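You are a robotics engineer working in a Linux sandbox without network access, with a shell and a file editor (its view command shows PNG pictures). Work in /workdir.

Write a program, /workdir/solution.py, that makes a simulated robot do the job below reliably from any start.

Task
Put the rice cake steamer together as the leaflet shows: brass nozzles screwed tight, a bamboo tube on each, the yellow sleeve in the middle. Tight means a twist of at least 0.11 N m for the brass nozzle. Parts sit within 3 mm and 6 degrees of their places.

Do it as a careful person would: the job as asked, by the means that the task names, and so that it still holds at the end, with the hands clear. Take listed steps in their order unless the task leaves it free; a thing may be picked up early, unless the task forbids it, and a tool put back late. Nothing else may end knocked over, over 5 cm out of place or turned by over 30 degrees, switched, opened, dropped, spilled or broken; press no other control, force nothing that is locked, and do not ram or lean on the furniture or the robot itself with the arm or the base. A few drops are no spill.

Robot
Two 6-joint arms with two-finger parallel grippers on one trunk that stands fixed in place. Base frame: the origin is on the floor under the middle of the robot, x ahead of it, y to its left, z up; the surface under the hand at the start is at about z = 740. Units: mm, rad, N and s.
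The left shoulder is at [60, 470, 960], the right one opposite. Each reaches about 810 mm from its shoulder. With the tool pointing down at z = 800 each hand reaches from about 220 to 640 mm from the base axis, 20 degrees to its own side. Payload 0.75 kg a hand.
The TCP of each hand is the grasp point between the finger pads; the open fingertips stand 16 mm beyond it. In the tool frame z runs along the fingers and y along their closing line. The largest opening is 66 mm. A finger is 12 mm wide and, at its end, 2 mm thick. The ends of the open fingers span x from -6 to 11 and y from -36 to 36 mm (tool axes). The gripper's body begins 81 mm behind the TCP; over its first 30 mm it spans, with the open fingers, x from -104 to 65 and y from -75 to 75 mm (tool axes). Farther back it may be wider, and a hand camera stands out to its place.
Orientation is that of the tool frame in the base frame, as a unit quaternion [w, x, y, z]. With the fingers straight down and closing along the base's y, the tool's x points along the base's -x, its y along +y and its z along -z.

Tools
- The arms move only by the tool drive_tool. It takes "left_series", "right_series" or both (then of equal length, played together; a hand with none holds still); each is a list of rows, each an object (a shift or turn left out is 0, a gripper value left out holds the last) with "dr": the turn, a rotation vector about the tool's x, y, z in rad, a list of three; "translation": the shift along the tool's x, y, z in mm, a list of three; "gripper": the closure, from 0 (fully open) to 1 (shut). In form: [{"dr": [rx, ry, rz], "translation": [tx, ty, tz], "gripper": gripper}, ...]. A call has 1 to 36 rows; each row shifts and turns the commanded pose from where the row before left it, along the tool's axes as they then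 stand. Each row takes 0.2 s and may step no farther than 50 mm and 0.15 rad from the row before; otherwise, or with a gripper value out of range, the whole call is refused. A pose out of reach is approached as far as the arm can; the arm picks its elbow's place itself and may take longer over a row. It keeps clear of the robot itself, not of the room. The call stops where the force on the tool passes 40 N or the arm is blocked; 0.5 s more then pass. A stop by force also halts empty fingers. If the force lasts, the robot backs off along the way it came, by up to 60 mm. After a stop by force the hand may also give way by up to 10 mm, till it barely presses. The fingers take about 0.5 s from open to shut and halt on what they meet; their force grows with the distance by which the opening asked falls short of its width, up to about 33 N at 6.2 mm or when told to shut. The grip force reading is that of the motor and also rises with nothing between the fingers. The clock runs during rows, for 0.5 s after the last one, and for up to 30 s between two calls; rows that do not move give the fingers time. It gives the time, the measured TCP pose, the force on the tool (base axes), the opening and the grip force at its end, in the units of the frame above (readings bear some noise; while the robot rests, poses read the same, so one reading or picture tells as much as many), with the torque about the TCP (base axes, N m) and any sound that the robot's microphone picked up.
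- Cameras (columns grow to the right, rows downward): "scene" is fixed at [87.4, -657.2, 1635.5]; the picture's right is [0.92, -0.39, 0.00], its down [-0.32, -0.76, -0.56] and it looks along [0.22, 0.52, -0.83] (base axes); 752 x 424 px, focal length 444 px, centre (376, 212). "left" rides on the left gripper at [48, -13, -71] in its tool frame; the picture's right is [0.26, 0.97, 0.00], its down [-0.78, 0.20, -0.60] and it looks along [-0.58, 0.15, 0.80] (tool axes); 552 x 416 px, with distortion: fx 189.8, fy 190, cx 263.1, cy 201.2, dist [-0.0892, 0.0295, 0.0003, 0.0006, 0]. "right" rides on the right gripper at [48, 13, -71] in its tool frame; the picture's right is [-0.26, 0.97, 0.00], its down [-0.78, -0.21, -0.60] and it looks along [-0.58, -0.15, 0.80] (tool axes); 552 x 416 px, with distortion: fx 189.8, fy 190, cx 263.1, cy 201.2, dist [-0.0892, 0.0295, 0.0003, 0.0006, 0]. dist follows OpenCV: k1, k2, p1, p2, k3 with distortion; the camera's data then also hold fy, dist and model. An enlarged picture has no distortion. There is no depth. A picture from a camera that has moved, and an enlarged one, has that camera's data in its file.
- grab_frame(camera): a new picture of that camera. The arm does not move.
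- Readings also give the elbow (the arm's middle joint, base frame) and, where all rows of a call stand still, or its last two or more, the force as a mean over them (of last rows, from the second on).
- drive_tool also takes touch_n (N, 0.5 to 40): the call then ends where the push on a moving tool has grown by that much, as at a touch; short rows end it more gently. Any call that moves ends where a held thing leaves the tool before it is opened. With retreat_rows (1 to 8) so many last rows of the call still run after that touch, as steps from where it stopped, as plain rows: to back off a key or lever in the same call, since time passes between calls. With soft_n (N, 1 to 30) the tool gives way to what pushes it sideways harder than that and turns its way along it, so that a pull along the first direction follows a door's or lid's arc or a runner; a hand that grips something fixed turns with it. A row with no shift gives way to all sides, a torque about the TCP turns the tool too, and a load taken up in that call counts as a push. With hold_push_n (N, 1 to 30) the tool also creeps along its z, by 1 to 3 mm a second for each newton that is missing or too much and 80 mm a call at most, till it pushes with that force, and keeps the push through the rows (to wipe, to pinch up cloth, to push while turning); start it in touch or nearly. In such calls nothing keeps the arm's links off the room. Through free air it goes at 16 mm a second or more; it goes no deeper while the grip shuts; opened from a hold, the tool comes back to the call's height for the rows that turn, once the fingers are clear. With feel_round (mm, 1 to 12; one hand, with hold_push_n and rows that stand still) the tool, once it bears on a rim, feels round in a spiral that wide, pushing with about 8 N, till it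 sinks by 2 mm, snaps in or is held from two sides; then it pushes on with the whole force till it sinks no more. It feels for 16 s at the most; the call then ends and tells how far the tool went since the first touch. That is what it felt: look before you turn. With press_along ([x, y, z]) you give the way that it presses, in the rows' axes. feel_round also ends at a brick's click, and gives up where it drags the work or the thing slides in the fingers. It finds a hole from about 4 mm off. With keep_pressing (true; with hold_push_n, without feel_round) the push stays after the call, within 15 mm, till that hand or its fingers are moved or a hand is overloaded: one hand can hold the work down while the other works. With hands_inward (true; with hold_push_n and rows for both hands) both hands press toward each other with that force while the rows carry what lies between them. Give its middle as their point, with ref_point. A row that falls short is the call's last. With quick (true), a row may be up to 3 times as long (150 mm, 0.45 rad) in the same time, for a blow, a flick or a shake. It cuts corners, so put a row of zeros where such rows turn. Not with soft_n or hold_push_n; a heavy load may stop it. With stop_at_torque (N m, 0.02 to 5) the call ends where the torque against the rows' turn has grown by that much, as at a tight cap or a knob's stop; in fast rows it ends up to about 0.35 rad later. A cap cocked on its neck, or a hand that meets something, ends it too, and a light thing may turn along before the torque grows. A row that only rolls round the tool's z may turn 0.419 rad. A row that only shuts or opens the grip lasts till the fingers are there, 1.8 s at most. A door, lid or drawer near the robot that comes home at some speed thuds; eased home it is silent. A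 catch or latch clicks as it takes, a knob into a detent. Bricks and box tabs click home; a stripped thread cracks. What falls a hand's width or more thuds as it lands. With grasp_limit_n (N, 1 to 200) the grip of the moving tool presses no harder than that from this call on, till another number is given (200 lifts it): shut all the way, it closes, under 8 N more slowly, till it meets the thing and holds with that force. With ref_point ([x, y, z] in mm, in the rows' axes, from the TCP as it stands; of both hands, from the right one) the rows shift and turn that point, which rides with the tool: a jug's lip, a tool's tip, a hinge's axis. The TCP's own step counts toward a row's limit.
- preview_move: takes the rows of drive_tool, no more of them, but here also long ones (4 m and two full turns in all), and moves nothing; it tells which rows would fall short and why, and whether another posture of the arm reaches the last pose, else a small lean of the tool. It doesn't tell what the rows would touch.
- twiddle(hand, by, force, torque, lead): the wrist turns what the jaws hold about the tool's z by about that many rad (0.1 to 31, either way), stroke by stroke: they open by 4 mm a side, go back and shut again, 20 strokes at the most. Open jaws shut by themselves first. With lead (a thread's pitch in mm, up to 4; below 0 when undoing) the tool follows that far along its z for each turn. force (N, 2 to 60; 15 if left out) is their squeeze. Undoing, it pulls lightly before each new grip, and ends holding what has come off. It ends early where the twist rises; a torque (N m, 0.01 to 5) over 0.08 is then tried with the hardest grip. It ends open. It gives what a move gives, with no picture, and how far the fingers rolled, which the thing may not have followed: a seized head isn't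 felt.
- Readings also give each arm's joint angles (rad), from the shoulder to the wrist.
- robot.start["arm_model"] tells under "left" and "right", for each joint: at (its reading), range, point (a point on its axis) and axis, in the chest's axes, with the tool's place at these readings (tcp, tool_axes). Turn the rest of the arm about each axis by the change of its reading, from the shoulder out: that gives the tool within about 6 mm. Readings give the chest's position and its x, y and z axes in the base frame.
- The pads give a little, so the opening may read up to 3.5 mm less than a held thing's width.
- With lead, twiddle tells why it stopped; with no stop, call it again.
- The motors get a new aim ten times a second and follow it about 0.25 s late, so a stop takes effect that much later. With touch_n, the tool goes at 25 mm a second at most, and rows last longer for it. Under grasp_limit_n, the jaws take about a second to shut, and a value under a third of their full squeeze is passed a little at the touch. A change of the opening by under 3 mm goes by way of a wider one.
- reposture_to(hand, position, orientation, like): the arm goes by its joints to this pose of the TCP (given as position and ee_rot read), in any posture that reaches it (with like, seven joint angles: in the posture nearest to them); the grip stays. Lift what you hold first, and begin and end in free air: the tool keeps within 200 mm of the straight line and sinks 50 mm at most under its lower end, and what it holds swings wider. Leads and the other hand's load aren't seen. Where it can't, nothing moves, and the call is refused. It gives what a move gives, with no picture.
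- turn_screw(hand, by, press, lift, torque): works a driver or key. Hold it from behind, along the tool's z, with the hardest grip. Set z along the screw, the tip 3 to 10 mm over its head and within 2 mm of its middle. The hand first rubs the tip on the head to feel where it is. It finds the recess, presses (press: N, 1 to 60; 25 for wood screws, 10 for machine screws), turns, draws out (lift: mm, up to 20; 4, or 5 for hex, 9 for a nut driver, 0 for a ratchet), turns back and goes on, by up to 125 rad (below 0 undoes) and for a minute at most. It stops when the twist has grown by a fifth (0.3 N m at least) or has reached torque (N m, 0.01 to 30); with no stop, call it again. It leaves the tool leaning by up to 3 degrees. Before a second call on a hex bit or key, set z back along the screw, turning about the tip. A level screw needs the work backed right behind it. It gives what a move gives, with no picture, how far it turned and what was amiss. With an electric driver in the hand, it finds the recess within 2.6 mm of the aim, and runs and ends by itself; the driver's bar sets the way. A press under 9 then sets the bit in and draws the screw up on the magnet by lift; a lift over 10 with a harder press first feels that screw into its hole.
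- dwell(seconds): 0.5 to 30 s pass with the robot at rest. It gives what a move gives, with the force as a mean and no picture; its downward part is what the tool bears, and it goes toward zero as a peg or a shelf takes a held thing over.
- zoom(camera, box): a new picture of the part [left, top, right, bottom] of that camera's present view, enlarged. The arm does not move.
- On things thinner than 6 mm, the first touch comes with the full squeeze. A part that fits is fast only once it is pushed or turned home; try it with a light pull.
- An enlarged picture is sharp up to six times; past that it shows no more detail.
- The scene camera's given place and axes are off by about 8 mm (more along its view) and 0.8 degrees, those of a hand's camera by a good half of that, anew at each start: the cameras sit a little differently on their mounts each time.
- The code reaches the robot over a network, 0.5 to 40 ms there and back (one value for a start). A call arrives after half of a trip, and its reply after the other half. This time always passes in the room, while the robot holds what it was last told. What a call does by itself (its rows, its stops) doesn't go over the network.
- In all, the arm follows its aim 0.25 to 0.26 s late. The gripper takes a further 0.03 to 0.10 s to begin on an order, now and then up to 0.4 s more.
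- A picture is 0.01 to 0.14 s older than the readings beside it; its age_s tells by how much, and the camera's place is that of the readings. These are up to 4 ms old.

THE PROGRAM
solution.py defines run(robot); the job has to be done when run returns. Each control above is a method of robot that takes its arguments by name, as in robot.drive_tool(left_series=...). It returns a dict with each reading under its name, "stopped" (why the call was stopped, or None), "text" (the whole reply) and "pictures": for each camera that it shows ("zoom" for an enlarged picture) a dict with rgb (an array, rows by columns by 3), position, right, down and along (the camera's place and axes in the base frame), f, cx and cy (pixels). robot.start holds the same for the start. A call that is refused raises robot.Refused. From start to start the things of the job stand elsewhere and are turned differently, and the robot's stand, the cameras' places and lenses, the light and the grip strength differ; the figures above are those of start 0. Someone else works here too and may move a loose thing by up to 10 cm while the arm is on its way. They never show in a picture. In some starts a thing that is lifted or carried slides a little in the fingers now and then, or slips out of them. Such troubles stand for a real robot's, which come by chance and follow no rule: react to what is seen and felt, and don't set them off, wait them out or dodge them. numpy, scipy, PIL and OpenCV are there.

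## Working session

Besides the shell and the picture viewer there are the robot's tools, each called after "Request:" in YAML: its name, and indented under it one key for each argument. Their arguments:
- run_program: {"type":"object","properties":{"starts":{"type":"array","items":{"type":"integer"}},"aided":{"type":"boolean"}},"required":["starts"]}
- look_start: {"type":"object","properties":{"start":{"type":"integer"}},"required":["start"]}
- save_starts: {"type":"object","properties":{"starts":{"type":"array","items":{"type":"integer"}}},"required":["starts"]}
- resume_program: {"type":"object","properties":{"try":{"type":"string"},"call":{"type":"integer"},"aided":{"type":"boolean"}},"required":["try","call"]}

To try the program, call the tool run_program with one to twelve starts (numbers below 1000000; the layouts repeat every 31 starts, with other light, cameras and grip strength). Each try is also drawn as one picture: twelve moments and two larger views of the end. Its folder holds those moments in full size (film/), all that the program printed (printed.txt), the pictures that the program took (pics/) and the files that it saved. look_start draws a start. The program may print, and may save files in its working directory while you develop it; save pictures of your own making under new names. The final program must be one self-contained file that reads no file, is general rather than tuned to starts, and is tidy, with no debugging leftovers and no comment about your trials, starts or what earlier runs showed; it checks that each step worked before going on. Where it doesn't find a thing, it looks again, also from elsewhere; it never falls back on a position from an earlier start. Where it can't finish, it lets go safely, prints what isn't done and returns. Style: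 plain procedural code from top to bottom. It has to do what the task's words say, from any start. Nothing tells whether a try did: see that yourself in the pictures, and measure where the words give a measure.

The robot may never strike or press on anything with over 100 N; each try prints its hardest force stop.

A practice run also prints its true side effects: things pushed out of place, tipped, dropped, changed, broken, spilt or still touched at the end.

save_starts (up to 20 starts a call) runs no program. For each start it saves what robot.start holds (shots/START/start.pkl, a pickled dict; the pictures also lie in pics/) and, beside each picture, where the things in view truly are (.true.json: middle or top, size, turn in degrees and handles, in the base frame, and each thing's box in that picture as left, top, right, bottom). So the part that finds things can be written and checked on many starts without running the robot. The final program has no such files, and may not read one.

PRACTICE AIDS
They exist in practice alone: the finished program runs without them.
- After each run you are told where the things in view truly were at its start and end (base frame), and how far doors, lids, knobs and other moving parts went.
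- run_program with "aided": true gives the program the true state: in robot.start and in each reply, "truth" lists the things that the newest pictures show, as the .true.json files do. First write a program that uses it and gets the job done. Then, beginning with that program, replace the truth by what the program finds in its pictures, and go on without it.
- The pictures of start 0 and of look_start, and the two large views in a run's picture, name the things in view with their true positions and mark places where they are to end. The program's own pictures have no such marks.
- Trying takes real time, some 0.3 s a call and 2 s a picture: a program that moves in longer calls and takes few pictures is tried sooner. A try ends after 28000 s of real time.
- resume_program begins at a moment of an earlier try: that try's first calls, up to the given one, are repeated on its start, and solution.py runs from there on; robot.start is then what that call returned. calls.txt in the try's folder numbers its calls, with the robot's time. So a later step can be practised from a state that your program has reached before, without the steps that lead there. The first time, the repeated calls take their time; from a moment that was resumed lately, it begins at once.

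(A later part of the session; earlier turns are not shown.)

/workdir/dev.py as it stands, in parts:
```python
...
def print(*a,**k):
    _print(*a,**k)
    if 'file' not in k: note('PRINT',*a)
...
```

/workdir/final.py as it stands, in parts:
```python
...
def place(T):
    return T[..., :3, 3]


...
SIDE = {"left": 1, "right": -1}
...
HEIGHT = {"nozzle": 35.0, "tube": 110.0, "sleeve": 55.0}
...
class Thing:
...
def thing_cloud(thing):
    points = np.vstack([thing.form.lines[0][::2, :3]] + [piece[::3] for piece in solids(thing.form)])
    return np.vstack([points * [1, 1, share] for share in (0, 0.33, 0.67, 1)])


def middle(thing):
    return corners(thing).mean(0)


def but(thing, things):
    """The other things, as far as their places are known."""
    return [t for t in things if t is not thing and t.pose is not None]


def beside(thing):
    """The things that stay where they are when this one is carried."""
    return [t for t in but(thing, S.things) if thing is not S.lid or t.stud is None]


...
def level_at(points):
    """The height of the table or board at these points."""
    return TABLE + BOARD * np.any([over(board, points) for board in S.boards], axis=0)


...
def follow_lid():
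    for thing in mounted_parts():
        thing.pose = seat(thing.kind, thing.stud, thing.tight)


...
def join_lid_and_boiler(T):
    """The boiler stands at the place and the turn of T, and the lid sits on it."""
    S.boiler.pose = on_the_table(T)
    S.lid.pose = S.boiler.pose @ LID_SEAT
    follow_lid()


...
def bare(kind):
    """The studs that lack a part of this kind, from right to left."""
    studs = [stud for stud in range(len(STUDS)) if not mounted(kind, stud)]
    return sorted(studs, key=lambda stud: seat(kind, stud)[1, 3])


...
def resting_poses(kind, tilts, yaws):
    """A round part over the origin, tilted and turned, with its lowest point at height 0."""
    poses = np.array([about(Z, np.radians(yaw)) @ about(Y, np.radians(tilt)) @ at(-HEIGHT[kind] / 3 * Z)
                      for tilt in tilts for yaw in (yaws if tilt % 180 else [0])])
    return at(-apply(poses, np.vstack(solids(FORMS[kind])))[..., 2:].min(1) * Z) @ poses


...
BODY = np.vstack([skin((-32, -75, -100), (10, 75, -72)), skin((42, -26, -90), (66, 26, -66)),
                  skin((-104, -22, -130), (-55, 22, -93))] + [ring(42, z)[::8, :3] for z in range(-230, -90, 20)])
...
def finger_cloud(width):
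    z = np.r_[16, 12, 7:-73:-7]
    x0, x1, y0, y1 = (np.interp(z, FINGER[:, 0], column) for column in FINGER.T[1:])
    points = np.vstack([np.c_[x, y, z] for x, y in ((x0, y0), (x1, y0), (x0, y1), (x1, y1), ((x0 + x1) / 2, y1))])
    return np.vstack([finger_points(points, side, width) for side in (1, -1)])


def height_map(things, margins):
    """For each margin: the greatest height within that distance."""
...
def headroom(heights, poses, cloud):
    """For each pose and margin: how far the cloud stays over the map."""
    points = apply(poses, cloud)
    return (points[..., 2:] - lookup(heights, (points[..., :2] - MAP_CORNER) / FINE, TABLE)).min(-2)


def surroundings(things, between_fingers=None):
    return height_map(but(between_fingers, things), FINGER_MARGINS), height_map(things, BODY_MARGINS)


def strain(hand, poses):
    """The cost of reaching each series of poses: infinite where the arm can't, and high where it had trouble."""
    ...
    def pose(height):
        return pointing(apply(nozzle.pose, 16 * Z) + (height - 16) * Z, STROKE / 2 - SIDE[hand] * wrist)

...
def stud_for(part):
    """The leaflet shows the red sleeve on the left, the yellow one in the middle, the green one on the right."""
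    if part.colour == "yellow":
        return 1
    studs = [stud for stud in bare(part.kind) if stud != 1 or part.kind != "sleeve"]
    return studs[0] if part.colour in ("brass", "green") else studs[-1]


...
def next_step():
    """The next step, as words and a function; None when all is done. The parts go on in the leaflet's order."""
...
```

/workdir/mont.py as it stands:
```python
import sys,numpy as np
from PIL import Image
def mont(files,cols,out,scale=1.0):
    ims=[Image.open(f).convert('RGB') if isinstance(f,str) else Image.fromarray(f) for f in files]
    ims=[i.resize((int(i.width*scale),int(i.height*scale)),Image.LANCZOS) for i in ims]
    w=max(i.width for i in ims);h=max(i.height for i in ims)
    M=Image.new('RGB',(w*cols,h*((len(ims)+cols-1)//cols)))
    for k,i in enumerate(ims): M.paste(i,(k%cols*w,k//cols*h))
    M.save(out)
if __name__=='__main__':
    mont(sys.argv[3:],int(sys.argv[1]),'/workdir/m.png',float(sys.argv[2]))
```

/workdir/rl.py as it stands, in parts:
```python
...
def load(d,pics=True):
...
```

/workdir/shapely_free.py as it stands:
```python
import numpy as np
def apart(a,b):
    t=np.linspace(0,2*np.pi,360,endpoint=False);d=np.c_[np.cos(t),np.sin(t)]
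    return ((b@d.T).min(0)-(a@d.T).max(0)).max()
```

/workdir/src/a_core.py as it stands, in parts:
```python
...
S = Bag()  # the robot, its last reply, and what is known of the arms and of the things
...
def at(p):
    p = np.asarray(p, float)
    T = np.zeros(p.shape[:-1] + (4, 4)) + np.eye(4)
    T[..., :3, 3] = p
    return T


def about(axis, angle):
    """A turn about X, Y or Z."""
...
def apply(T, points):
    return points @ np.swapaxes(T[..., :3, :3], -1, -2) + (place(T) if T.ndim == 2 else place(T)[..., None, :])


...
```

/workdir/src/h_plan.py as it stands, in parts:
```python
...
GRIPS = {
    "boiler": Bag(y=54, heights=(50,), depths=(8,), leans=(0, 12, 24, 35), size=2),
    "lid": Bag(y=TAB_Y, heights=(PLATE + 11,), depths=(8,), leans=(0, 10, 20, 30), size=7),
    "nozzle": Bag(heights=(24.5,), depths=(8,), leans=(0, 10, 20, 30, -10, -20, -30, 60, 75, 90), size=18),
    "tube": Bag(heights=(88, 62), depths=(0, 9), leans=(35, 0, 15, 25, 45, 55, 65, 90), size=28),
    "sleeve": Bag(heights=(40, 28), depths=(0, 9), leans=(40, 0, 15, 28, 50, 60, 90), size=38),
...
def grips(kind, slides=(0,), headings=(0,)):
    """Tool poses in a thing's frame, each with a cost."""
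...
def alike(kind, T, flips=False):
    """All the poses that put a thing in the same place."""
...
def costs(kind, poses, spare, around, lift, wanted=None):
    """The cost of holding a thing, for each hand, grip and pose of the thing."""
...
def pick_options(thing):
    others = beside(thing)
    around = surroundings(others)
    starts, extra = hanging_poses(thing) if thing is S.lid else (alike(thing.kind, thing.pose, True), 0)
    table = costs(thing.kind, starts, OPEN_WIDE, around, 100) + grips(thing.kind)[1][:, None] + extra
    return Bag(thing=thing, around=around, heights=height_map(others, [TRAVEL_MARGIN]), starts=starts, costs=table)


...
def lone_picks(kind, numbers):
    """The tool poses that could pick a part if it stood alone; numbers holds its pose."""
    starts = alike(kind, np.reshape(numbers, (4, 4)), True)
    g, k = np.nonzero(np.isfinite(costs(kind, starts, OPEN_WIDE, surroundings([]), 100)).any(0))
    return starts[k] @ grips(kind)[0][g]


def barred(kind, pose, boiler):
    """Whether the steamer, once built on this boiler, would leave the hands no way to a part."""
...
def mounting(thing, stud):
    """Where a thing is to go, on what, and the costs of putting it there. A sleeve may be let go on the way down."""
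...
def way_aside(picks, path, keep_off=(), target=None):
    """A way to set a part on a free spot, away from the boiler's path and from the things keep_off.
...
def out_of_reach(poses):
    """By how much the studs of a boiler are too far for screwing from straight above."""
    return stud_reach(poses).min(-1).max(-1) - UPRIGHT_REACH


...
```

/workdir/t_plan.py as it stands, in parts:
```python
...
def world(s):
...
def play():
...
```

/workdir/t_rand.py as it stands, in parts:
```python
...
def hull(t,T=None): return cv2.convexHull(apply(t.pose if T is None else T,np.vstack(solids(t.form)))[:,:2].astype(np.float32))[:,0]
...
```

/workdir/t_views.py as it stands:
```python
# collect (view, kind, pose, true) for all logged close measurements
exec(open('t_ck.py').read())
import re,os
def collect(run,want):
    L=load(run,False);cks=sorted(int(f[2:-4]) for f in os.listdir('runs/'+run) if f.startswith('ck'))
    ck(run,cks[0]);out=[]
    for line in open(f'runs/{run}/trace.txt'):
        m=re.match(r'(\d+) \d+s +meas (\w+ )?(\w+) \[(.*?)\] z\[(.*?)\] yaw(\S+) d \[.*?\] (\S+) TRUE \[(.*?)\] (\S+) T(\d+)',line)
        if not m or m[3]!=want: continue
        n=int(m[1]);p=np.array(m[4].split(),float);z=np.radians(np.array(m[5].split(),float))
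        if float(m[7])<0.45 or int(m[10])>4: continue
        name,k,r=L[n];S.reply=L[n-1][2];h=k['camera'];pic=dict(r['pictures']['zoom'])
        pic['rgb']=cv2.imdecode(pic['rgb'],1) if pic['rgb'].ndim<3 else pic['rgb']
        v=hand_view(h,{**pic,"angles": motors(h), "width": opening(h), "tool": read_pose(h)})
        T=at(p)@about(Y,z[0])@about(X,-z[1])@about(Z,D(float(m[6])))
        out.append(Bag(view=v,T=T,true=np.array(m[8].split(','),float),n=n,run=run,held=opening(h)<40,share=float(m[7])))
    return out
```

View /workdir/runs/038_start25/film.png

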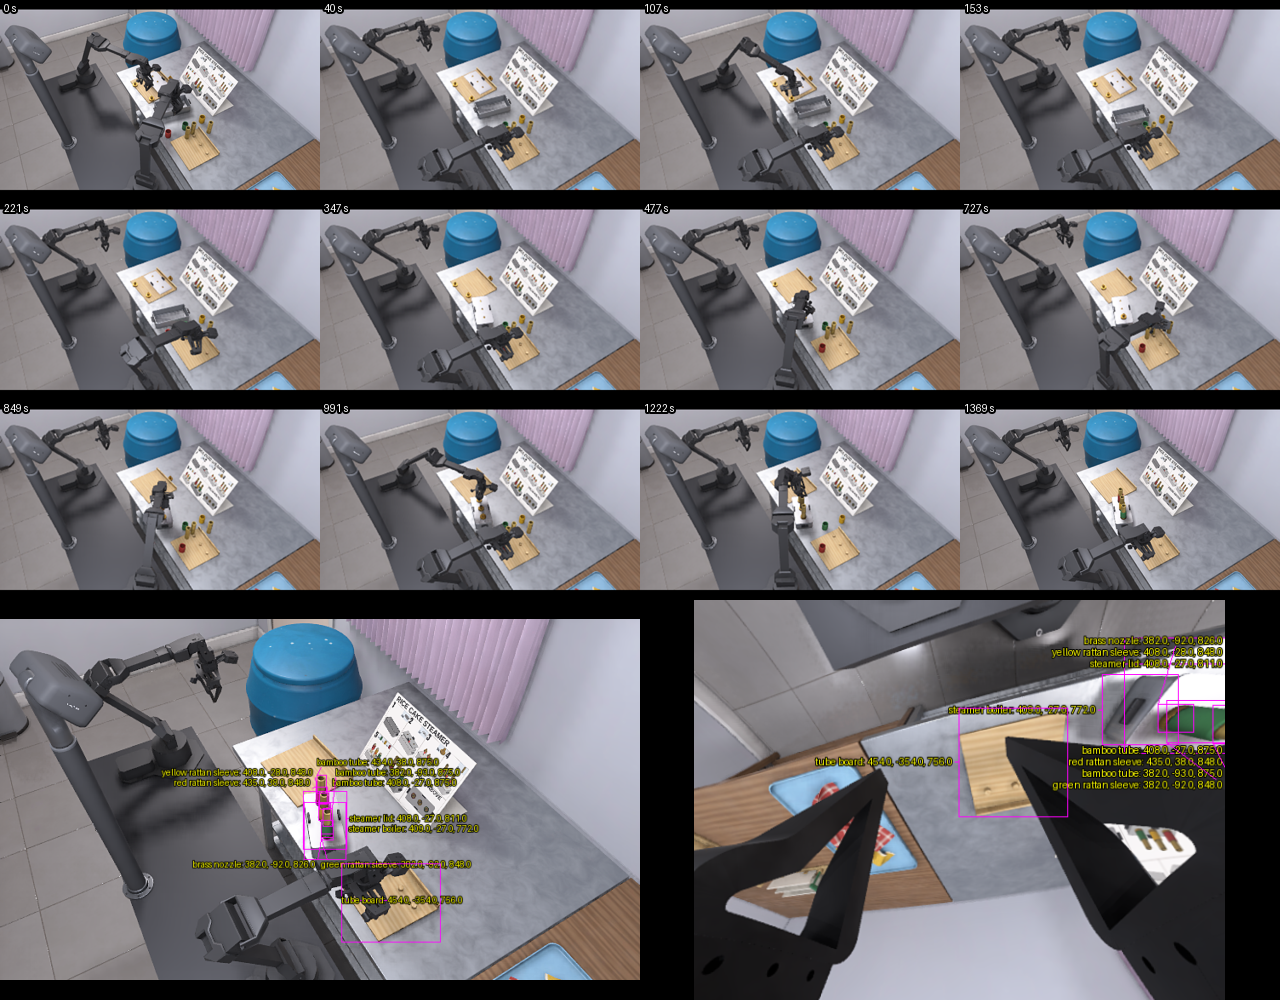

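Request:
run_program:
  starts: [86,36,37,39]
  aided: false

```text
start 86: the program ran to its end; ended at 1145 s after 902 calls; force stops 0; side effects: none; picture: runs/039_start86/film.png
truly, at the start (base frame, mm): steamer boiler middle [559.0, 25.0, 772.0], turned -81.0 degrees; steamer lid middle [395.0, 163.0, 762.0], turned -93.0 degrees; bamboo tube middle [592.0, -210.0, 795.0], turned -50.0 degrees; red rattan sleeve middle [322.0, -29.0, 767.0], turned 58.0 degrees; bamboo tube middle [560.0, -398.0, 795.0], turned 114.0 degrees; yellow rattan sleeve middle [426.0, -105.0, 767.0], turned -106.0 degrees; bamboo tube middle [353.0, -389.0, 795.0], turned -10.0 degrees; green rattan sleeve middle [474.0, -344.0, 777.0], turned 50.0 degrees; brass nozzle middle [325.0, 357.0, 757.0], turned -66.0 degrees; brass nozzle middle [412.0, 460.0, 767.0], turned -73.0 degrees; brass nozzle middle [405.0, -13.0, 757.0], turned -67.0 degrees; tube board middle [460.0, -255.0, 756.0], turned -90.0 degrees; nozzle board middle [474.0, 327.0, 756.0], turned -89.0 degrees
truly, at the end (base frame, mm): steamer boiler middle [409.0, 25.0, 772.0], turned -79.0 degrees; steamer lid middle [409.0, 25.0, 811.0], turned -79.0 degrees; bamboo tube middle [395.0, 93.0, 875.0], turned -57.0 degrees; red rattan sleeve middle [395.0, 92.0, 848.0], turned 70.0 degrees; bamboo tube middle [409.0, 25.0, 875.0], turned 124.0 degrees; yellow rattan sleeve middle [409.0, 24.0, 848.0], turned -96.0 degrees; bamboo tube middle [422.0, -44.0, 875.0], turned -23.0 degrees; green rattan sleeve middle [422.0, -44.0, 848.0], turned 60.0 degrees; brass nozzle middle [396.0, 94.0, 826.0], turned -96.0 degrees; brass nozzle middle [409.0, 25.0, 826.0], turned -125.0 degrees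; brass nozzle middle [422.0, -44.0, 826.0], turned -62.0 degrees; nozzle board middle [474.0, 327.0, 756.0], turned -89.0 degrees; tube board middle [460.0, -255.0, 756.0], turned -90.0 degrees
While making room round the boiler: the brass nozzle isn't seen where it should be.
The steamer is put together.

start 36: the program ran to its end; ended at 1094 s after 865 calls; force stops 0; side effects: none; picture: runs/039_start36/film.png
truly, at the start (base frame, mm): steamer boiler middle [568.0, 15.0, 772.0], turned -88.0 degrees; steamer lid middle [516.0, 410.0, 764.0], turned -90.0 degrees; bamboo tube middle [450.0, 28.0, 795.0], turned 175.0 degrees; red rattan sleeve middle [435.0, -445.0, 759.0], turned 173.0 degrees; bamboo tube middle [325.0, -100.0, 795.0], turned -109.0 degrees; yellow rattan sleeve middle [337.0, -293.0, 767.0], turned 0.0 degrees; bamboo tube middle [371.0, -172.0, 805.0], turned -170.0 degrees; green rattan sleeve middle [453.0, -298.0, 777.0], turned 76.0 degrees; brass nozzle middle [313.0, 243.0, 762.0], turned 77.0 degrees; brass nozzle middle [346.0, 509.0, 757.0], turned -134.0 degrees; brass nozzle middle [392.0, 50.0, 757.0], turned 43.0 degrees; tube board middle [466.0, -273.0, 756.0], turned -89.0 degrees; nozzle board middle [471.0, 349.0, 756.0], turned -97.0 degrees
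truly, at the end (base frame, mm): steamer boiler middle [402.0, 27.0, 772.0], turned -79.0 degrees; steamer lid middle [403.0, 27.0, 811.0], turned -79.0 degrees; bamboo tube middle [402.0, 27.0, 875.0], turned 157.0 degrees; red rattan sleeve middle [390.0, 95.0, 848.0], turned 25.0 degrees; bamboo tube middle [390.0, 95.0, 875.0], turned -93.0 degrees; yellow rattan sleeve middle [401.0, 27.0, 848.0], turned 54.0 degrees; bamboo tube middle [416.0, -41.0, 875.0], turned 170.0 degrees; green rattan sleeve middle [415.0, -42.0, 848.0], turned 75.0 degrees; brass nozzle middle [390.0, 95.0, 826.0], turned 84.0 degrees; brass nozzle middle [403.0, 27.0, 826.0], turned 165.0 degrees; brass nozzle middle [416.0, -42.0, 826.0], turned 126.0 degrees; nozzle board middle [471.0, 349.0, 756.0], turned -97.0 degrees; tube board middle [467.0, -273.0, 756.0], turned -89.0 degrees
While putting the nozzles on: the left arm stopped in row 8 (left hand): the held thing left the tool; the commanded pose is now the measured one.
The steamer is put together.

start 37: the program ran to its end; ended at 1691 s after 1193 calls; force stops 0; side effects: none; picture: runs/039_start37/film.png
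truly, at the start (base frame, mm): steamer boiler middle [436.0, 77.0, 772.0], turned -85.0 degrees; steamer lid middle [383.0, 535.0, 761.0], turned 175.0 degrees; bamboo tube middle [535.0, -234.0, 795.0], turned -93.0 degrees; red rattan sleeve middle [492.0, -121.0, 777.0], turned -45.0 degrees; bamboo tube middle [273.0, -15.0, 795.0], turned 36.0 degrees; yellow rattan sleeve middle [576.0, -90.0, 767.0], turned 174.0 degrees; bamboo tube middle [452.0, -335.0, 795.0], turned -138.0 degrees; green rattan sleeve middle [395.0, -359.0, 767.0], turned -158.0 degrees; brass nozzle middle [301.0, 286.0, 767.0], turned -105.0 degrees; brass nozzle middle [275.0, 409.0, 757.0], turned -169.0 degrees; brass nozzle middle [288.0, 106.0, 757.0], turned 85.0 degrees; tube board middle [410.0, -205.0, 756.0], turned -90.0 degrees; nozzle board middle [420.0, 385.0, 756.0], turned -93.0 degrees
truly, at the end (base frame, mm): steamer boiler middle [382.0, 110.0, 772.0], turned -61.0 degrees; steamer lid middle [383.0, 110.0, 811.0], turned 119.0 degrees; bamboo tube middle [535.0, -234.0, 795.0], turned -93.0 degrees; red rattan sleeve middle [492.0, -121.0, 777.0], turned -45.0 degrees; bamboo tube middle [300.0, -61.0, 795.0], turned 35.0 degrees; yellow rattan sleeve middle [576.0, -90.0, 767.0], turned 174.0 degrees; bamboo tube middle [452.0, -335.0, 795.0], turned -138.0 degrees; green rattan sleeve middle [395.0, -359.0, 767.0], turned -158.0 degrees; brass nozzle middle [417.0, 49.0, 826.0], turned -117.0 degrees; brass nozzle middle [383.0, 110.0, 826.0], turned 149.0 degrees; brass nozzle middle [283.0, 77.0, 754.0], turned -128.0 degrees; tube board middle [410.0, -205.0, 756.0], turned -90.0 degrees; nozzle board middle [420.0, 385.0, 756.0], turned -93.0 degrees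; steamer leaflet middle [747.0, 39.0, 873.0], turned -94.0 degrees
While putting the nozzles on: the left arm stopped in row 10 (left hand): the held thing left the tool; the commanded pose is now the measured one.
While putting the nozzles on: no hand gets at the brass nozzle.
While putting the nozzles on: no hand gets at the brass nozzle.
While putting the nozzles on: no hand gets at the brass nozzle.
While putting the nozzles on: no hand gets at the brass nozzle.
While putting the nozzles on: no hand gets at the brass nozzle.
While putting the nozzles on: no hand gets at the brass nozzle.
While putting the nozzles on: no hand gets at the brass nozzle.
While looking over the table: the right hand has no clear way.
While lifting the hand: the right hand has no clear way.
While looking over the table: the right hand has no clear way.
While lifting the hand: the right hand has no clear way.
While looking over the table: the right hand has no clear way.
While lifting the hand: the right hand has no clear way.
While looking over the table: the right hand has no clear way.
While lifting the hand: the right hand has no clear way.
While looking over the table: the right hand has no clear way.
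While lifting the hand: the right hand has no clear way.
While looking over the table: the right hand has no clear way.
While lifting the hand: the right hand has no clear way.
While looking over the table: the right hand has no clear way.
While lifting the hand: the right hand has no clear way.
While lifting the hand: the right hand has no clear way.
Not done: a red sleeve isn't on, a green sleeve isn't on, a yellow sleeve isn't on, a bamboo tube isn't on, a bamboo tube isn't on, a bamboo tube isn't on, a brass nozzle isn't on.

start 39: the program ran to its end; ended at 996 s after 764 calls; force stops 0; side effects: none; picture: runs/039_start39/film.png
truly, at the start (base frame, mm): steamer boiler middle [504.0, -15.0, 772.0], turned -85.0 degrees; steamer lid middle [494.0, 313.0, 764.0], turned -81.0 degrees; bamboo tube middle [396.0, 28.0, 795.0], turned 25.0 degrees; red rattan sleeve middle [552.0, -231.0, 767.0], turned 141.0 degrees; bamboo tube middle [304.0, -342.0, 805.0], turned 53.0 degrees; yellow rattan sleeve middle [384.0, -383.0, 777.0], turned 135.0 degrees; bamboo tube middle [339.0, -505.0, 754.0], turned -180.0 degrees; green rattan sleeve middle [347.0, -143.0, 767.0], turned 45.0 degrees; brass nozzle middle [348.0, 259.0, 767.0], turned 105.0 degrees; brass nozzle middle [374.0, 166.0, 767.0], turned 42.0 degrees; brass nozzle middle [312.0, 318.0, 763.0], turned 179.0 degrees; nozzle board middle [455.0, 307.0, 756.0], turned -81.0 degrees; tube board middle [397.0, -324.0, 756.0], turned -89.0 degrees
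truly, at the end (base frame, mm): steamer boiler middle [384.0, -18.0, 772.0], turned -59.0 degrees; steamer lid middle [383.0, -18.0, 811.0], turned -59.0 degrees; bamboo tube middle [348.0, 42.0, 875.0], turned 35.0 degrees; red rattan sleeve middle [348.0, 42.0, 848.0], turned -178.0 degrees; bamboo tube middle [382.0, -18.0, 875.0], turned 39.0 degrees; yellow rattan sleeve middle [381.0, -19.0, 848.0], turned -155.0 degrees; bamboo tube middle [418.0, -78.0, 875.0], turned -18.0 degrees; green rattan sleeve middle [419.0, -79.0, 848.0], turned 114.0 degrees; brass nozzle middle [383.0, -18.0, 826.0], turned 71.0 degrees; brass nozzle middle [419.0, -78.0, 826.0], turned 160.0 degrees; brass nozzle middle [347.0, 43.0, 826.0], turned -113.0 degrees; tube board middle [398.0, -324.0, 756.0], turned -89.0 degrees; nozzle board middle [455.0, 307.0, 756.0], turned -81.0 degrees
The steamer is put together.
```

View /workdir/runs/039_start37/film.png

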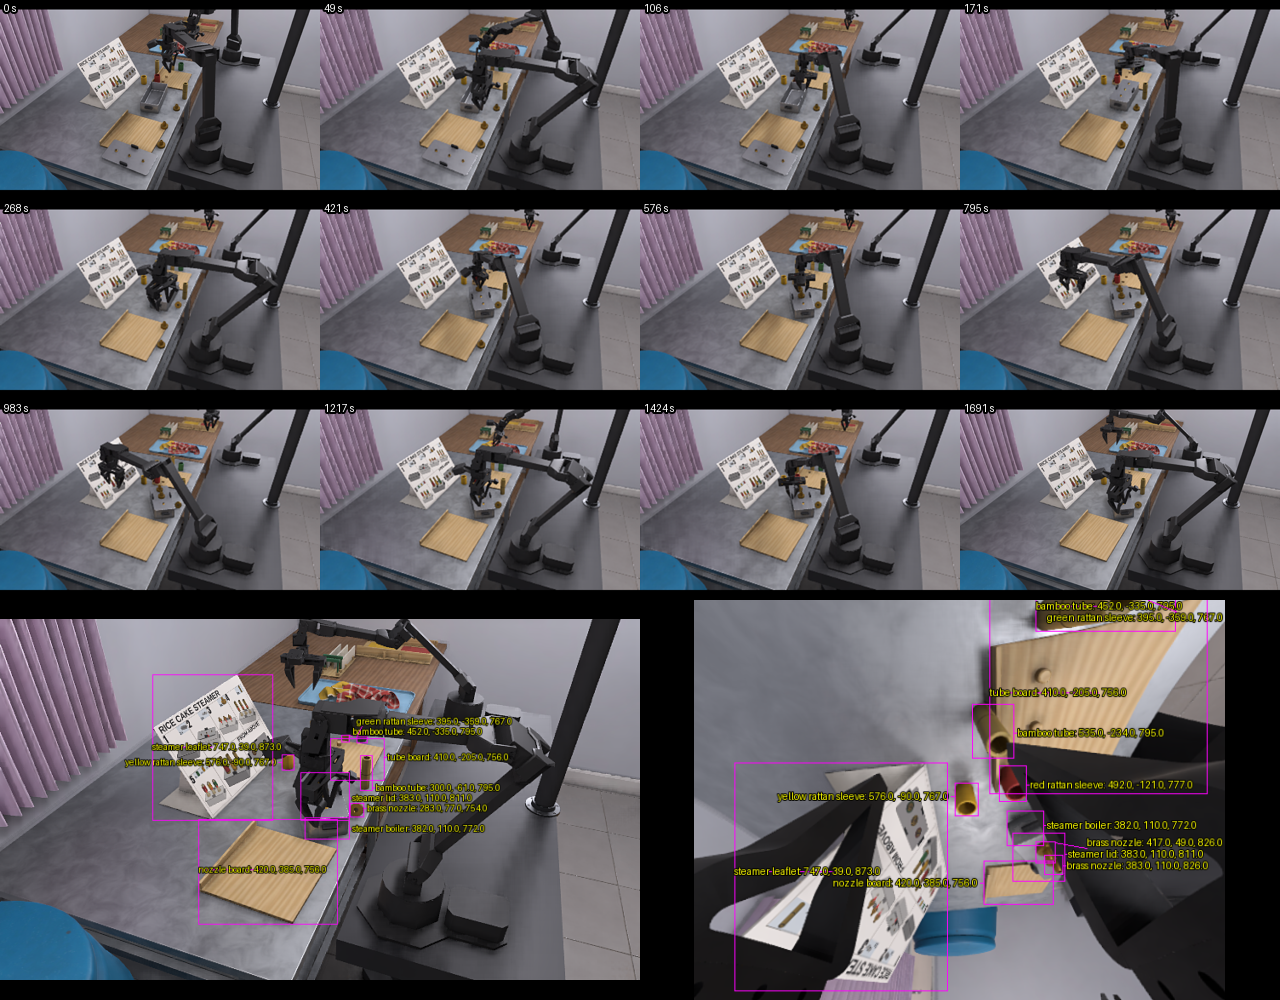

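```bash
cd /workdir; grep zoom runs/039_start37/calls.txt | awk '{printf "%s(%d) ",$1,$2}'; echo; grep grab runs/039_start37/calls.txt | awk '{printf "%s ",$1}'; ls runs/039_start37/pics | grep zoom.png | sort -n | tr '\n' ' '; cat runs/039_start37/pics/005_left.json 2>/dev/null | head -c 900; cat t_resurvey.py
```

```text
65(105) 83(129) 87(136) 97(150) 101(154) 117(172) 122(179) 193(278) 197(290) 217(316) 222(325) 230(337) 244(350) 250(362) 272(387) 294(411) 315(434) 340(458) 357(474) 364(489) 379(508) 392(520) 398(533) 420(558) 437(577) 459(600) 482(623) 497(637) 504(653) 512(662) 522(671) 589(768) 654(864) 719(958) 784(1051) 849(1146) 915(1246) 919(1258) 935(1278) 939(1289) 953(1307) 957(1320) 974(1340) 978(1353) 990(1369) 994(1381) 1011(1401) 1015(1414) 1030(1433) 1034(1445) 1046(1461) 1050(1473) 1062(1489) 1066(1500) 1081(1520) 1085(1532) 1100(1551) 1104(1563) 1121(1583) 1125(1596) 1137(1613) 
4 7 10 13 16 19 22 25 28 31 34 37 40 43 46 49 52 55 58 61 133 136 139 142 145 148 151 154 157 160 163 166 169 172 175 178 181 184 187 190 529 532 535 538 541 544 547 550 553 556 559 562 565 568 571 574 577 580 583 586 594 597 600 603 606 609 612 615 618 621 624 627 630 633 636 639 642 645 648 651 659 662 665 668 671 674 677 680 683 686 689 692 695 698 701 704 707 710 713 716 724 727 730 733 736 739 742 745 748 751 754 757 760 763 766 769 772 775 778 781 789 792 795 798 801 804 807 810 813 816 819 822 825 828 831 834 837 840 843 846 854 857 860 863 866 869 872 875 878 881 884 887 890 893 896 899 902 905 908 911 1143 1146 1149 1152 1155 1158 1161 1164 1167 1170 1173 1176 1179 1182 1185 079_zoom.png 100_zoom.png 105_zoom.png 116_zoom.png 121_zoom.png 139_zoom.png 144_zoom.png 223_zoom.png 228_zoom.png 249_zoom.png 255_zoom.png 263_zoom.png 278_zoom.png 285_zoom.png 308_zoom.png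 331_zoom.png 353_zoom.png 379_zoom.png 397_zoom.png 404_zoom.png 420_zoom.png 434_zoom.png 440_zoom.png 463_zoom.png 481_zoom.png 503_zoom.png 527_zoom.png 542_zoom.png 550_zoom.png 558_zoom.png 568_zoom.png 638_zoom.png 705_zoom.png 772_zoom.png 839_zoom.png 905_zoom.png 973_zoom.png 977_zoom.png 993_zoom.png 998_zoom.png 1012_zoom.png 1016_zoom.png 1033_zoom.png 1038_zoom.png 1050_zoom.png 1054_zoom.png 1071_zoom.png 1075_zoom.png 1091_zoom.png 1095_zoom.png 1107_zoom.png 1111_zoom.png 1123_zoom.png 1128_zoom.png 1143_zoom.png 1147_zoom.png 1162_zoom.png 1166_zoom.png 1184_zoom.png 1188_zoom.png 1200_zoom.png {"position": [200.8, 183.8, 1091.8], "right": [0.0851, 0.9963, -0.0025], "down": [0.799, -0.0668, 0.5977], "along": [0.5954, -0.0529, -0.8017], "f": 189.8, "cx": 263.1, "cy": 201.2, "fy": 190.0, "dist": [-0.0892, 0.0295, 0.0003, 0.0006, 0], "model": "radial", "age_s": 0.022}exec(open('t_views.py').read())
def surveys(run):
    L=load(run,False);cks=sorted(int(f[2:-4]) for f in os.listdir('runs/'+run) if f.startswith('ck'));out=[]
    for line in open(f'runs/{run}/trace.txt'):
        m=re.match(r'(\d+) \d+s SURVEY (\d+)',line)
        if m and int(m[2]) and any(c<int(m[1]) for c in cks): out.append((int(m[1]),int(m[2]),max(c for c in cks if c<int(m[1]))))
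    return L,out
def pictures_at(L,n):
    P={h:[] for h in SIDE};i=n
    while L[i][0]!='zoom' and i>0 and sum(map(len,P.values()))<20 and i>n-66:
        name,k,r=L[i]
        if name=='grab_frame':
            S.reply=L[i-1][2];h=k['camera'];pic=dict(r['pictures'][h]);pic['rgb']=cv2.imdecode(pic['rgb'],1)
            P[h].append({**pic,"angles": motors(h), "width": opening(h), "tool": read_pose(h)})
        i-=1
    return P
def truth_at(L,n):
    th={}
    for i in range(n-62,n+1):
        if L[i][0]=='grab_frame':
            for u in L[i][2].get('truth',[]): th[(u['name'],tuple(np.round(np.array(u['centre'])/6)))]=u
    return list(th.values())
def miss(t,tr):
    c=[u for u in tr if u['name'].endswith(t.kind) and (t.colour or '') in u['name']]
    return min([length(middle(t)[:2]-u['centre'][:2]) for u in c]+[999]) if t.pose is not None else -1
```

```bash
cd /workdir; p=runs/039_start37/pics; ls $p | grep png | sort -n | awk -F_ '($1>568 && $1<640)||$1>1200' | tr '\n' ' '; python mont.py 3 0.8 $p/568_zoom.png $(ls $p/57[0-9]_left.png $p/58[0-3]_left.png| head -2) $p/638_zoom.png $p/993_zoom.png $p/1200_zoom.png; sed -n 96,137p src/a_core.py; tail -12 runs/039_start37/calls.txt | tr '\n' ';'; for f in $(ls $p | grep "right.json" | sort -n | tail -3); do head -c 170 $p/$f; echo; done
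```

```text
576_left.png 579_left.png 582_left.png 585_left.png 588_left.png 591_left.png 594_left.png 597_left.png 601_left.png 604_left.png 607_right.png 610_right.png 613_right.png 616_right.png 619_right.png 622_right.png 625_right.png 628_right.png 632_right.png 635_right.png 638_zoom.png 1206_left.png 1209_left.png 1212_left.png 1215_left.png 1218_left.png 1221_left.png 1224_left.png 1227_left.png 1230_left.png 1233_left.png 1237_right.png 1240_right.png 1243_right.png 1246_right.png 1249_right.png 
def grid(*axes):
    return np.stack(np.meshgrid(*axes, indexing="ij"), -1).reshape(-1, len(axes)).astype(float)


# ---------------------------------------------------------------- the arms

SIDE = {"left": 1, "right": -1}
ELBOW_OFFSET, UPPER_ARM, FOREARM, HAND, WIDEST = 59.55, 300.0, 300.0, 199.7, 66.0
JOINT_LOW = np.array([-2.2, -1.5, 0.42, -2.7, 0.22, -2.95])
JOINT_HIGH = np.array([2.2, 1.17, 2.7, 2.7, 2.1, 2.95])


def shoulder(hand):
    return np.array([60.0, SIDE[hand] * 470.0, 960.0]) + S.arm[hand].shift


def forward(hand, q):
    s, q = -SIDE[hand], np.moveaxis(q, -1, 0)
    elbow = at(shoulder(hand)) @ about(Z, s * q[0]) @ about(Y, q[1]) @ at([ELBOW_OFFSET, 0, UPPER_ARM])
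    wrist = elbow @ about(Y, q[2]) @ at(FOREARM * Z)
    return wrist @ about(Z, s * q[3]) @ about(Y, q[4]) @ about(Z, s * q[5]) @ at(HAND * Z)


def backward(hand, T):
    """The joint angles of tool poses; NaN where the arm is too short."""
    s, w = -SIDE[hand], place(T) - HAND * T[..., :3, 2] - shoulder(hand)
    upper, span = np.hypot(ELBOW_OFFSET, UPPER_ARM), length(w)
    span = np.where((span > 100) & (span < upper + FOREARM), span, np.nan)
    waist, slope = np.arctan2(w[..., 1], w[..., 0]), np.arctan2(length(w[..., :2]), w[..., 2])
    first = slope - np.arccos((upper**2 + span**2 - FOREARM**2) / (2 * upper * span))
    first -= np.arctan2(ELBOW_OFFSET, UPPER_ARM)
    second = slope + np.arccos((FOREARM**2 + span**2 - upper**2) / (2 * FOREARM * span))
    M = about(Y, -second) @ about(Z, -waist) @ T
    return np.stack([s * waist, first, second - first, s * np.arctan2(M[..., 1, 2], M[..., 0, 2]),
                     tilt_of(M), s * np.arctan2(M[..., 2, 1], -M[..., 2, 0])], -1)


def slack(hand, q):
    """How far true joint angles are from the nearest limit; below 0 if out of reach."""
    q = q - S.arm[hand].offsets
    return np.nan_to_num(np.minimum(q - JOINT_LOW, JOINT_HIGH - q).min(-1), nan=-1)
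1182 1679.0 s grab_frame;1183 1684.0 s drive_tool;1184 1685.0 s dwell;1185 1685.0 s grab_frame;1186 1685.8 s drive_tool;1187 1686.5 s drive_tool;1188 1687.3 s drive_tool;1189 1688.1 s drive_tool;1190 1688.8 s drive_tool;1191 1689.6 s drive_tool;1192 1690.3 s drive_tool;1193 1691.1 s drive_tool;{"position": [380.9, -52.1, 1003.9], "right": [-0.4026, 0.908, 0.1159], "down": [0.5199, 0.1226, 0.8454], "along": [0.7534, 0.4006, -0.5214], "f": 189.8, "cx": 263.1, "cy
{"position": [413.5, -117.2, 1038.5], "right": [0.6147, 0.7852, 0.0755], "down": [0.4133, -0.4021, 0.817], "along": [0.6719, -0.471, -0.5717], "f": 189.8, "cx": 263.1, "c
{"position": [584.7, -329.7, 1028.3], "right": [-0.974, 0.2156, 0.0698], "down": [0.2088, 0.7342, 0.6461], "along": [0.0881, 0.6438, -0.7601], "f": 189.8, "cx": 263.1, "c
```

View /workdir/m.png

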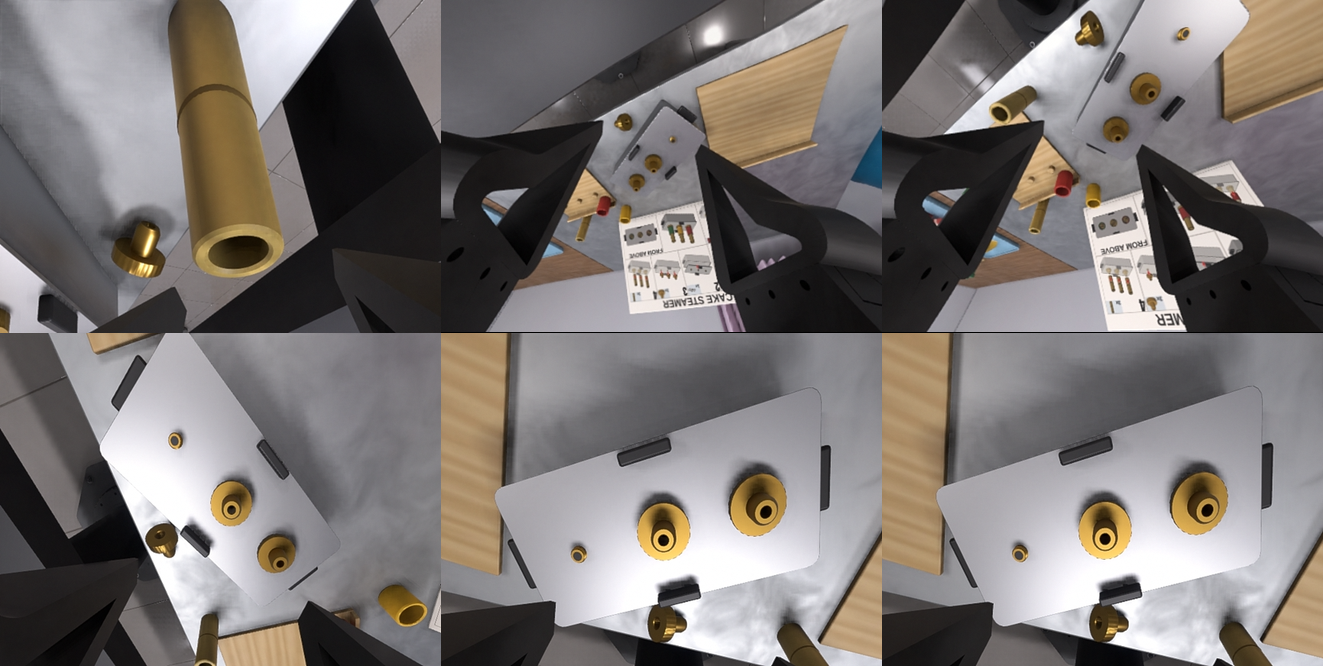

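```bash
cd /workdir; cat > t_37.py <<'E'
import sys;sys.argv=['x'];exec(open('t_rand.py').read())
def setup(b,n):
    world(6);S.lid_on=True;join_lid_and_boiler(at([b[0],b[1],740])@about(Z,D(b[2])))
    N=[t for t in S.things if t.kind=='nozzle']
    for t,st in zip(N[:2],bare('nozzle')): t.stud=st;t.tight=True
    follow_lid();T=resting_poses('nozzle',[119],[n[2]])[0];c=apply(T,17.5*Z);N[2].pose=at([n[0]-c[0],n[1]-c[1],740])@T
    tu=min([t for t in S.things if t.kind=='tube'],key=lambda t:t.pose[0,3]);tu.pose=at([300,-61,740]);return N[2]
for b in [(378,85,120),(384,92,120),(382,110,119),(450,60,100)]:
    n=setup(b,(283,77,-128));p=pick_options(n)
    print(b,'barred',barred('nozzle',n.pose,S.boiler.pose),'lone',len(lone_picks('nozzle',tuple(n.pose.flat))),'picks',[(h,GRIPS['nozzle'].leans[g],k,round(p.costs[h,g,k],1)) for h,g,k in np.argwhere(np.isfinite(p.costs)).tolist()],'far',out_of_reach(S.boiler.pose).round())
    w=way_aside(p,S.boiler.pose[None]);print('  aside',w and (w.cost,pp(w.goal)))
    w=way_aside(p,S.boiler.pose[None],(),mounting(n,bare('nozzle')[0]));print('  aside+',w and (w.cost,w.onward,pp(w.goal)))
    print('  ',play()[:400])
E
python t_37.py; grep -n "def pointing" -A6 src/a_core.py
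```

```text
(378, 85, 120) barred False lone 0 picks [] far -4.0
  aside None
  aside+ None
   1s FAIL no hand gets at the brass nozzle
(384, 92, 120) barred False lone 0 picks [] far -5.0
  aside None
  aside+ None
   0s FAIL no hand gets at the brass nozzle
(382, 110, 119) barred False lone 0 picks [] far -21.0
  aside None
  aside+ None
   1s FAIL no hand gets at the brass nozzle
(450, 60, 100) barred False lone 0 picks [] far 40.0
  aside None
  aside+ None
   1s L:drag0x-0>[392  36]y90(1.6)l FAIL no hand gets at the brass nozzle
92:def pointing(p, heading=0.0, lean=0.0):
93-    """A tool pose with the fingers down, leaning toward the heading; the camera looks that way too."""
94-    return at(p) @ about(Z, heading) @ about(Y, np.pi - np.asarray(lean))
95-
96-
97-def grid(*axes):
98-    return np.stack(np.meshgrid(*axes, indexing="ij"), -1).reshape(-1, len(axes)).astype(float)
```

```bash
cd /workdir; cat > t_37b.py <<'E'
exec(open('t_37.py').read().split('for b in')[0])
n=setup((384,92,120),(283,77,-128));print(pp(n.pose))
st=alike('nozzle',n.pose,True);G=grips('nozzle')[0];ar=surroundings([]);ar2=surroundings(beside(n))
for g in (8,9):
  P=st@G[g]
  for k in np.argsort(P[:,2,2])[:5]:
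    print(GRIPS['nozzle'].leans[g],k,P[k,:3,2],[strain(h,at(np.linspace(0,100,4)[:,None]*Z)@P[k:k+1,None])[0].round(1) for h in SIDE],headroom(ar[0],P[k:k+1],finger_cloud(42))[0].round(),headroom(ar[1],P[k:k+1],BODY)[0].round(),headroom(ar2[0],P[k:k+1],finger_cloud(42))[0].round(),headroom(ar2[1],P[k:k+1],BODY)[0].round())
E
python t_37b.py; cp runs/039_start37/pics/579_left.png /tmp/a.png; python - <<'E'
import json,numpy as np
def ray(f,u,v):
    c=json.load(open(f'/workdir/runs/039_start37/pics/{f}.json'));d=np.array(c['along'])+(u-c['cx'])/c['f']*np.array(c['right'])+(v-c['cy'])/c['f']*np.array(c['down']);return np.array(c['position']),d
def hit(f,u,v,z):
    p,d=ray(f,u,v);return (p+d*(z-p[2])/d[2]).round()
print(hit('993_zoom',(657-441)/.8,(623-333)/.8,763),hit('993_zoom',(686-441)/.8,(622-333)/.8,747))
print(hit('638_zoom',(232)/.8,(503-333)/.8,821),hit('638_zoom',(176)/.8,(441-333)/.8,818))
E
```

```text
[292.4  89.1 763.1] z[-30.9 -39.5] yaw52.0
75 0 [ 0.43  0.55 -0.72] [np.float64(0.7), np.float64(inf)] [  4.   4.   4. -56.] [-84. -84. -84. -84.] [  4.   4.   4. -56.] [-84. -84. -84. -84.]
75 1 [ 0.56  0.44 -0.71] [np.float64(0.0), np.float64(0.1)] [  1. -60. -64. -69.] [-89. -89. -89. -89.] [  1. -60. -64. -69.] [-89. -89. -89. -89.]
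75 35 [ 0.29  0.65 -0.71] [np.float64(1.7), np.float64(inf)] [1. 1. 1. 1.] [-82. -82. -84. -84.] [1. 1. 1. 1.] [-82. -82. -84. -84.]
75 2 [ 0.67  0.32 -0.67] [np.float64(0.0), np.float64(0.0)] [-70. -74. -74. -79.] [-95. -95. -95. -95.] [-70. -74. -74. -79.] [-95. -95. -95. -95.]
75 34 [ 0.15  0.73 -0.67] [np.float64(inf), np.float64(inf)] [-2. -2. -2. -2.] [-65. -81. -81. -81.] [-2. -2. -2. -2.] [-79. -81. -89. -89.]
90 0 [ 0.3   0.38 -0.87] [np.float64(0.0), np.float64(0.4)] [3. 3. 3. 3.] [-47. -47. -47. -47.] [3. 3. 3. 3.] [-47. -47. -47. -47.]
90 1 [ 0.43  0.27 -0.86] [np.float64(0.0), np.float64(0.0)] [ -0.  -0.  -0. -47.] [-52. -52. -52. -52.] [ -0.  -0.  -0. -47.] [-52. -52. -52. -52.]
90 35 [ 0.16  0.48 -0.86] [np.float64(0.2), np.float64(inf)] [-0. -0. -0. -0.] [-34. -45. -45. -47.] [-0. -0. -0. -0.] [-34. -45. -45. -56.]
90 2 [ 0.55  0.15 -0.82] [np.float64(0.0), np.float64(0.1)] [ -3. -51. -57. -63.] [-59. -59. -59. -59.] [ -3. -51. -57. -63.] [-59. -59. -59. -59.]
90 34 [ 0.01  0.57 -0.82] [np.float64(1.4), np.float64(1.7)] [-3. -3. -3. -3.] [ 37.  37.  37. -12.] [ -3.  -3.  -3. -21.] [  8. -43. -47. -59.]
[302. 108. 763.] [305.  77. 747.]
[393. 121. 821.] [362. 181. 818.]
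```

```bash
cd /workdir; cat > t_fall.py <<'E'
import sys,os;_b=sys.argv;sys.argv=['x'];exec(open('t_rand.py').read())
exec(os.environ.get('X',''))
def base(s):
    f=f'/tmp/base{s}.pkl'
    world(s)
    if not os.path.exists(f):
        global out;out=[];lone_picks.cache_clear()
        while not S.lid_on: next_step()[1]()
        pickle.dump([t.pose for t in S.things],open(f+str(os.getpid()),'wb'));os.rename(f+str(os.getpid()),f)
    for t,T in zip(S.things,pickle.load(open(f,'rb'))): t.pose=T
    S.lid_on=S.checked=True
def fall(seed):
    r=np.random.default_rng(seed);s=int(r.choice([0,3,5,6,8,11,14,22]));base(s);kind=os.environ.get('K','nozzle')
    for k in HEIGHT:
        P=[t for t in S.things if t.kind==k]
        for t in P[:3 if k!=kind else r.integers(0,3)]: t.stud=stud_for(t);t.tight=True
        if k==kind: break
    follow_lid();n=P[2];front=S.table[:,0,0].min()
    while 1:
        p=place(S.boiler.pose)+[r.uniform(-140,140),r.uniform(-200,260),0];p[2]=level_at(p)
        n.pose=at(p)@resting_poses(kind,[119 if kind=='nozzle' else 90],[r.uniform(0,360)])[0];h=hull(n)
        lv=level_at(np.c_[h,h[:,0]])
        if h[:,0].min()>front-10 and np.ptp(lv)==0 and all(apart(h,hull(o))>0 for o in but(n,S.things)) and headroom(height_map([],[2]),n.pose[None],thing_cloud(n)).min()>-25: return s,n
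for seed in map(int,_b[1:]):
    s,n=fall(seed);out=[];t0=time.time();lone_picks.cache_clear()
    head=f"{seed} L{s} B{place(S.boiler.pose)[:2].astype(int)} N{middle(n)[:2].astype(int)} yaw{np.degrees(np.arctan2(n.pose[1,2],n.pose[0,2])):.0f} gap{apart(hull(n),hull(S.boiler)):.0f}"
    try:
        for k in range(10):
            if n.stud is not None: break
            st=next_step();st[1]()
            if st[0].startswith('screw'): next_step()[1]()
        else: out.append('FAIL LOOP')
    except Trouble as e: out.append('FAIL '+str(e))
    print(head,f'{time.time()-t0:.0f}s',' '.join(out),flush=True)
E
cat > pf.sh <<'E'
export OMP_NUM_THREADS=1 OPENBLAS_NUM_THREADS=1 OPENCV_FOR_THREADS_NUM=1
(timeout 400 python t_fall.py $1 > a.txt 2>&1 & timeout 400 python t_fall.py $2 > b.txt 2>&1; wait); cat a.txt b.txt > ab.txt; echo $(grep -c FAIL ab.txt) of $(wc -l < ab.txt); grep "FAIL\|Error\|HIT" ab.txt | sed -E 's/ [LR]:[nts][0-9]+\([0-9.]+\)(drop[0-9]+)?//g; s/\[ +/[/g; s/ +/ /g; s/ [LR]:([nts])[0-9]+>\[[-0-9 ]+\]\([0-9.]+\)/ \1>/g' | cut -c1-200
E
sh pf.sh "$(seq -s ' ' 0 39)" "$(seq -s ' ' 40 79)"
```

```text
37 of 80
0 L14 B[400 84] N[378 -103] yaw45 gap47 2s t> s> s> FAIL no hand gets at the brass nozzle
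3 L14 B[400 84] N[326 252] yaw-150 gap87 1s FAIL no hand gets at the brass nozzle
4 L11 B[368 -51] N[481 -32] yaw155 gap31 10s FAIL no hand gets at the brass nozzle
6 L6 B[384 36] N[520 127] yaw-117 gap63 1s FAIL no hand gets at the brass nozzle
12 L8 B[391 -20] N[516 -133] yaw65 gap19 2s s> FAIL no hand gets at the brass nozzle
14 L3 B[423 36] N[292 -92] yaw-46 gap60 7s L:drag0x-0>[400 60]y30(1.6)l t> FAIL no hand gets at the brass nozzle
15 L22 B[408 -52] N[495 -93] yaw16 gap13 1s FAIL no hand gets at the brass nozzle
17 L11 B[368 -51] N[506 130] yaw13 gap80 0s FAIL no hand gets at the brass nozzle
18 L22 B[408 -52] N[539 7] yaw-128 gap59 1s FAIL no hand gets at the brass nozzle
21 L5 B[400 28] N[312 160] yaw179 gap8 1s FAIL no hand gets at the brass nozzle
25 L8 B[391 -20] N[472 -164] yaw81 gap12 3s s> t> s> FAIL no hand gets at the brass nozzle
27 L0 B[384 -84] N[504 79] yaw4 gap105 0s FAIL no hand gets at the brass nozzle
28 L11 B[368 -51] N[475 100] yaw12 gap36 0s FAIL no hand gets at the brass nozzle
29 L22 B[408 -52] N[304 -242] yaw142 gap70 2s t> s> t> FAIL no hand gets at the brass nozzle
32 L22 B[408 -52] N[459 195] yaw-12 gap98 1s FAIL no hand gets at the brass nozzle
34 L0 B[384 -84] N[379 79] yaw-43 gap87 1s FAIL no hand gets at the brass nozzle
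36 L6 B[384 36] N[488 -51] yaw51 gap27 2s s> s> FAIL no hand gets at the brass nozzle
37 L3 B[423 36] N[301 -79] yaw39 gap47 25s L:drag0x-0>[392 28]y100(1.6)l t> FAIL no hand gets at the brass nozzle
38 L3 B[423 36] N[544 -145] yaw-59 gap74 2s t> FAIL no hand gets at the brass nozzle
44 L11 B[368 -51] N[494 -62] yaw-22 gap52 1s FAIL no hand gets at the brass nozzle
45 L22 B[408 -52] N[410 106] yaw-73 gap4 1s FAIL no hand gets at the brass nozzle
46 L8 B[391 -20] N[513 -180] yaw-133 gap46 1s s> FAIL no hand gets at the brass nozzle
52 L22 B[408 -52] N[422 193] yaw143 gap89 1s FAIL no hand gets at the brass nozzle
54 L5 B[400 28] N[405 -135] yaw-152 gap6 2s t> t> FAIL no hand gets at the brass nozzle
55 L22 B[408 -52] N[511 -152] yaw83 gap28 1s FAIL no hand gets at the brass nozzle
57 L0 B[384 -84] N[375 102] yaw123 gap105 1s FAIL no hand gets at the brass nozzle
60 L3 B[423 36] N[525 89] yaw-11 gap26 1s t> FAIL no hand gets at the brass nozzle
63 L6 B[384 36] N[522 -73] yaw-178 gap62 2s s> s> FAIL no hand gets at the brass nozzle
66 L22 B[408 -52] N[462 -218] yaw-135 gap23 2s s> s> FAIL no hand gets at the brass nozzle
67 L14 B[400 84] N[322 -110] yaw-66 gap56 2s t> s> FAIL no hand gets at the brass nozzle
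71 L22 B[408 -52] N[325 -230] yaw-172 gap46 2s t> s> t> FAIL no hand gets at the brass nozzle
72 L22 B[408 -52] N[282 -117] yaw-17 gap49 113s R:drag0x-0>[392 -52]y100(1.6)l t> t> FAIL no hand gets at the brass nozzle
73 L14 B[400 84] N[321 -100] yaw-52 gap47 2s s> t> FAIL no hand gets at the brass nozzle
75 L11 B[368 -51] N[488 93] yaw-26 gap41 1s FAIL no hand gets at the brass nozzle
76 L8 B[391 -20] N[528 94] yaw-100 gap101 1s FAIL no hand gets at the brass nozzle
77 L0 B[384 -84] N[398 -172] yaw120 gap9 62s t> FAIL no hand gets at the brass nozzle
78 L11 B[368 -51] N[483 -13] yaw-59 gap30 1s FAIL no hand gets at the brass nozzle
```

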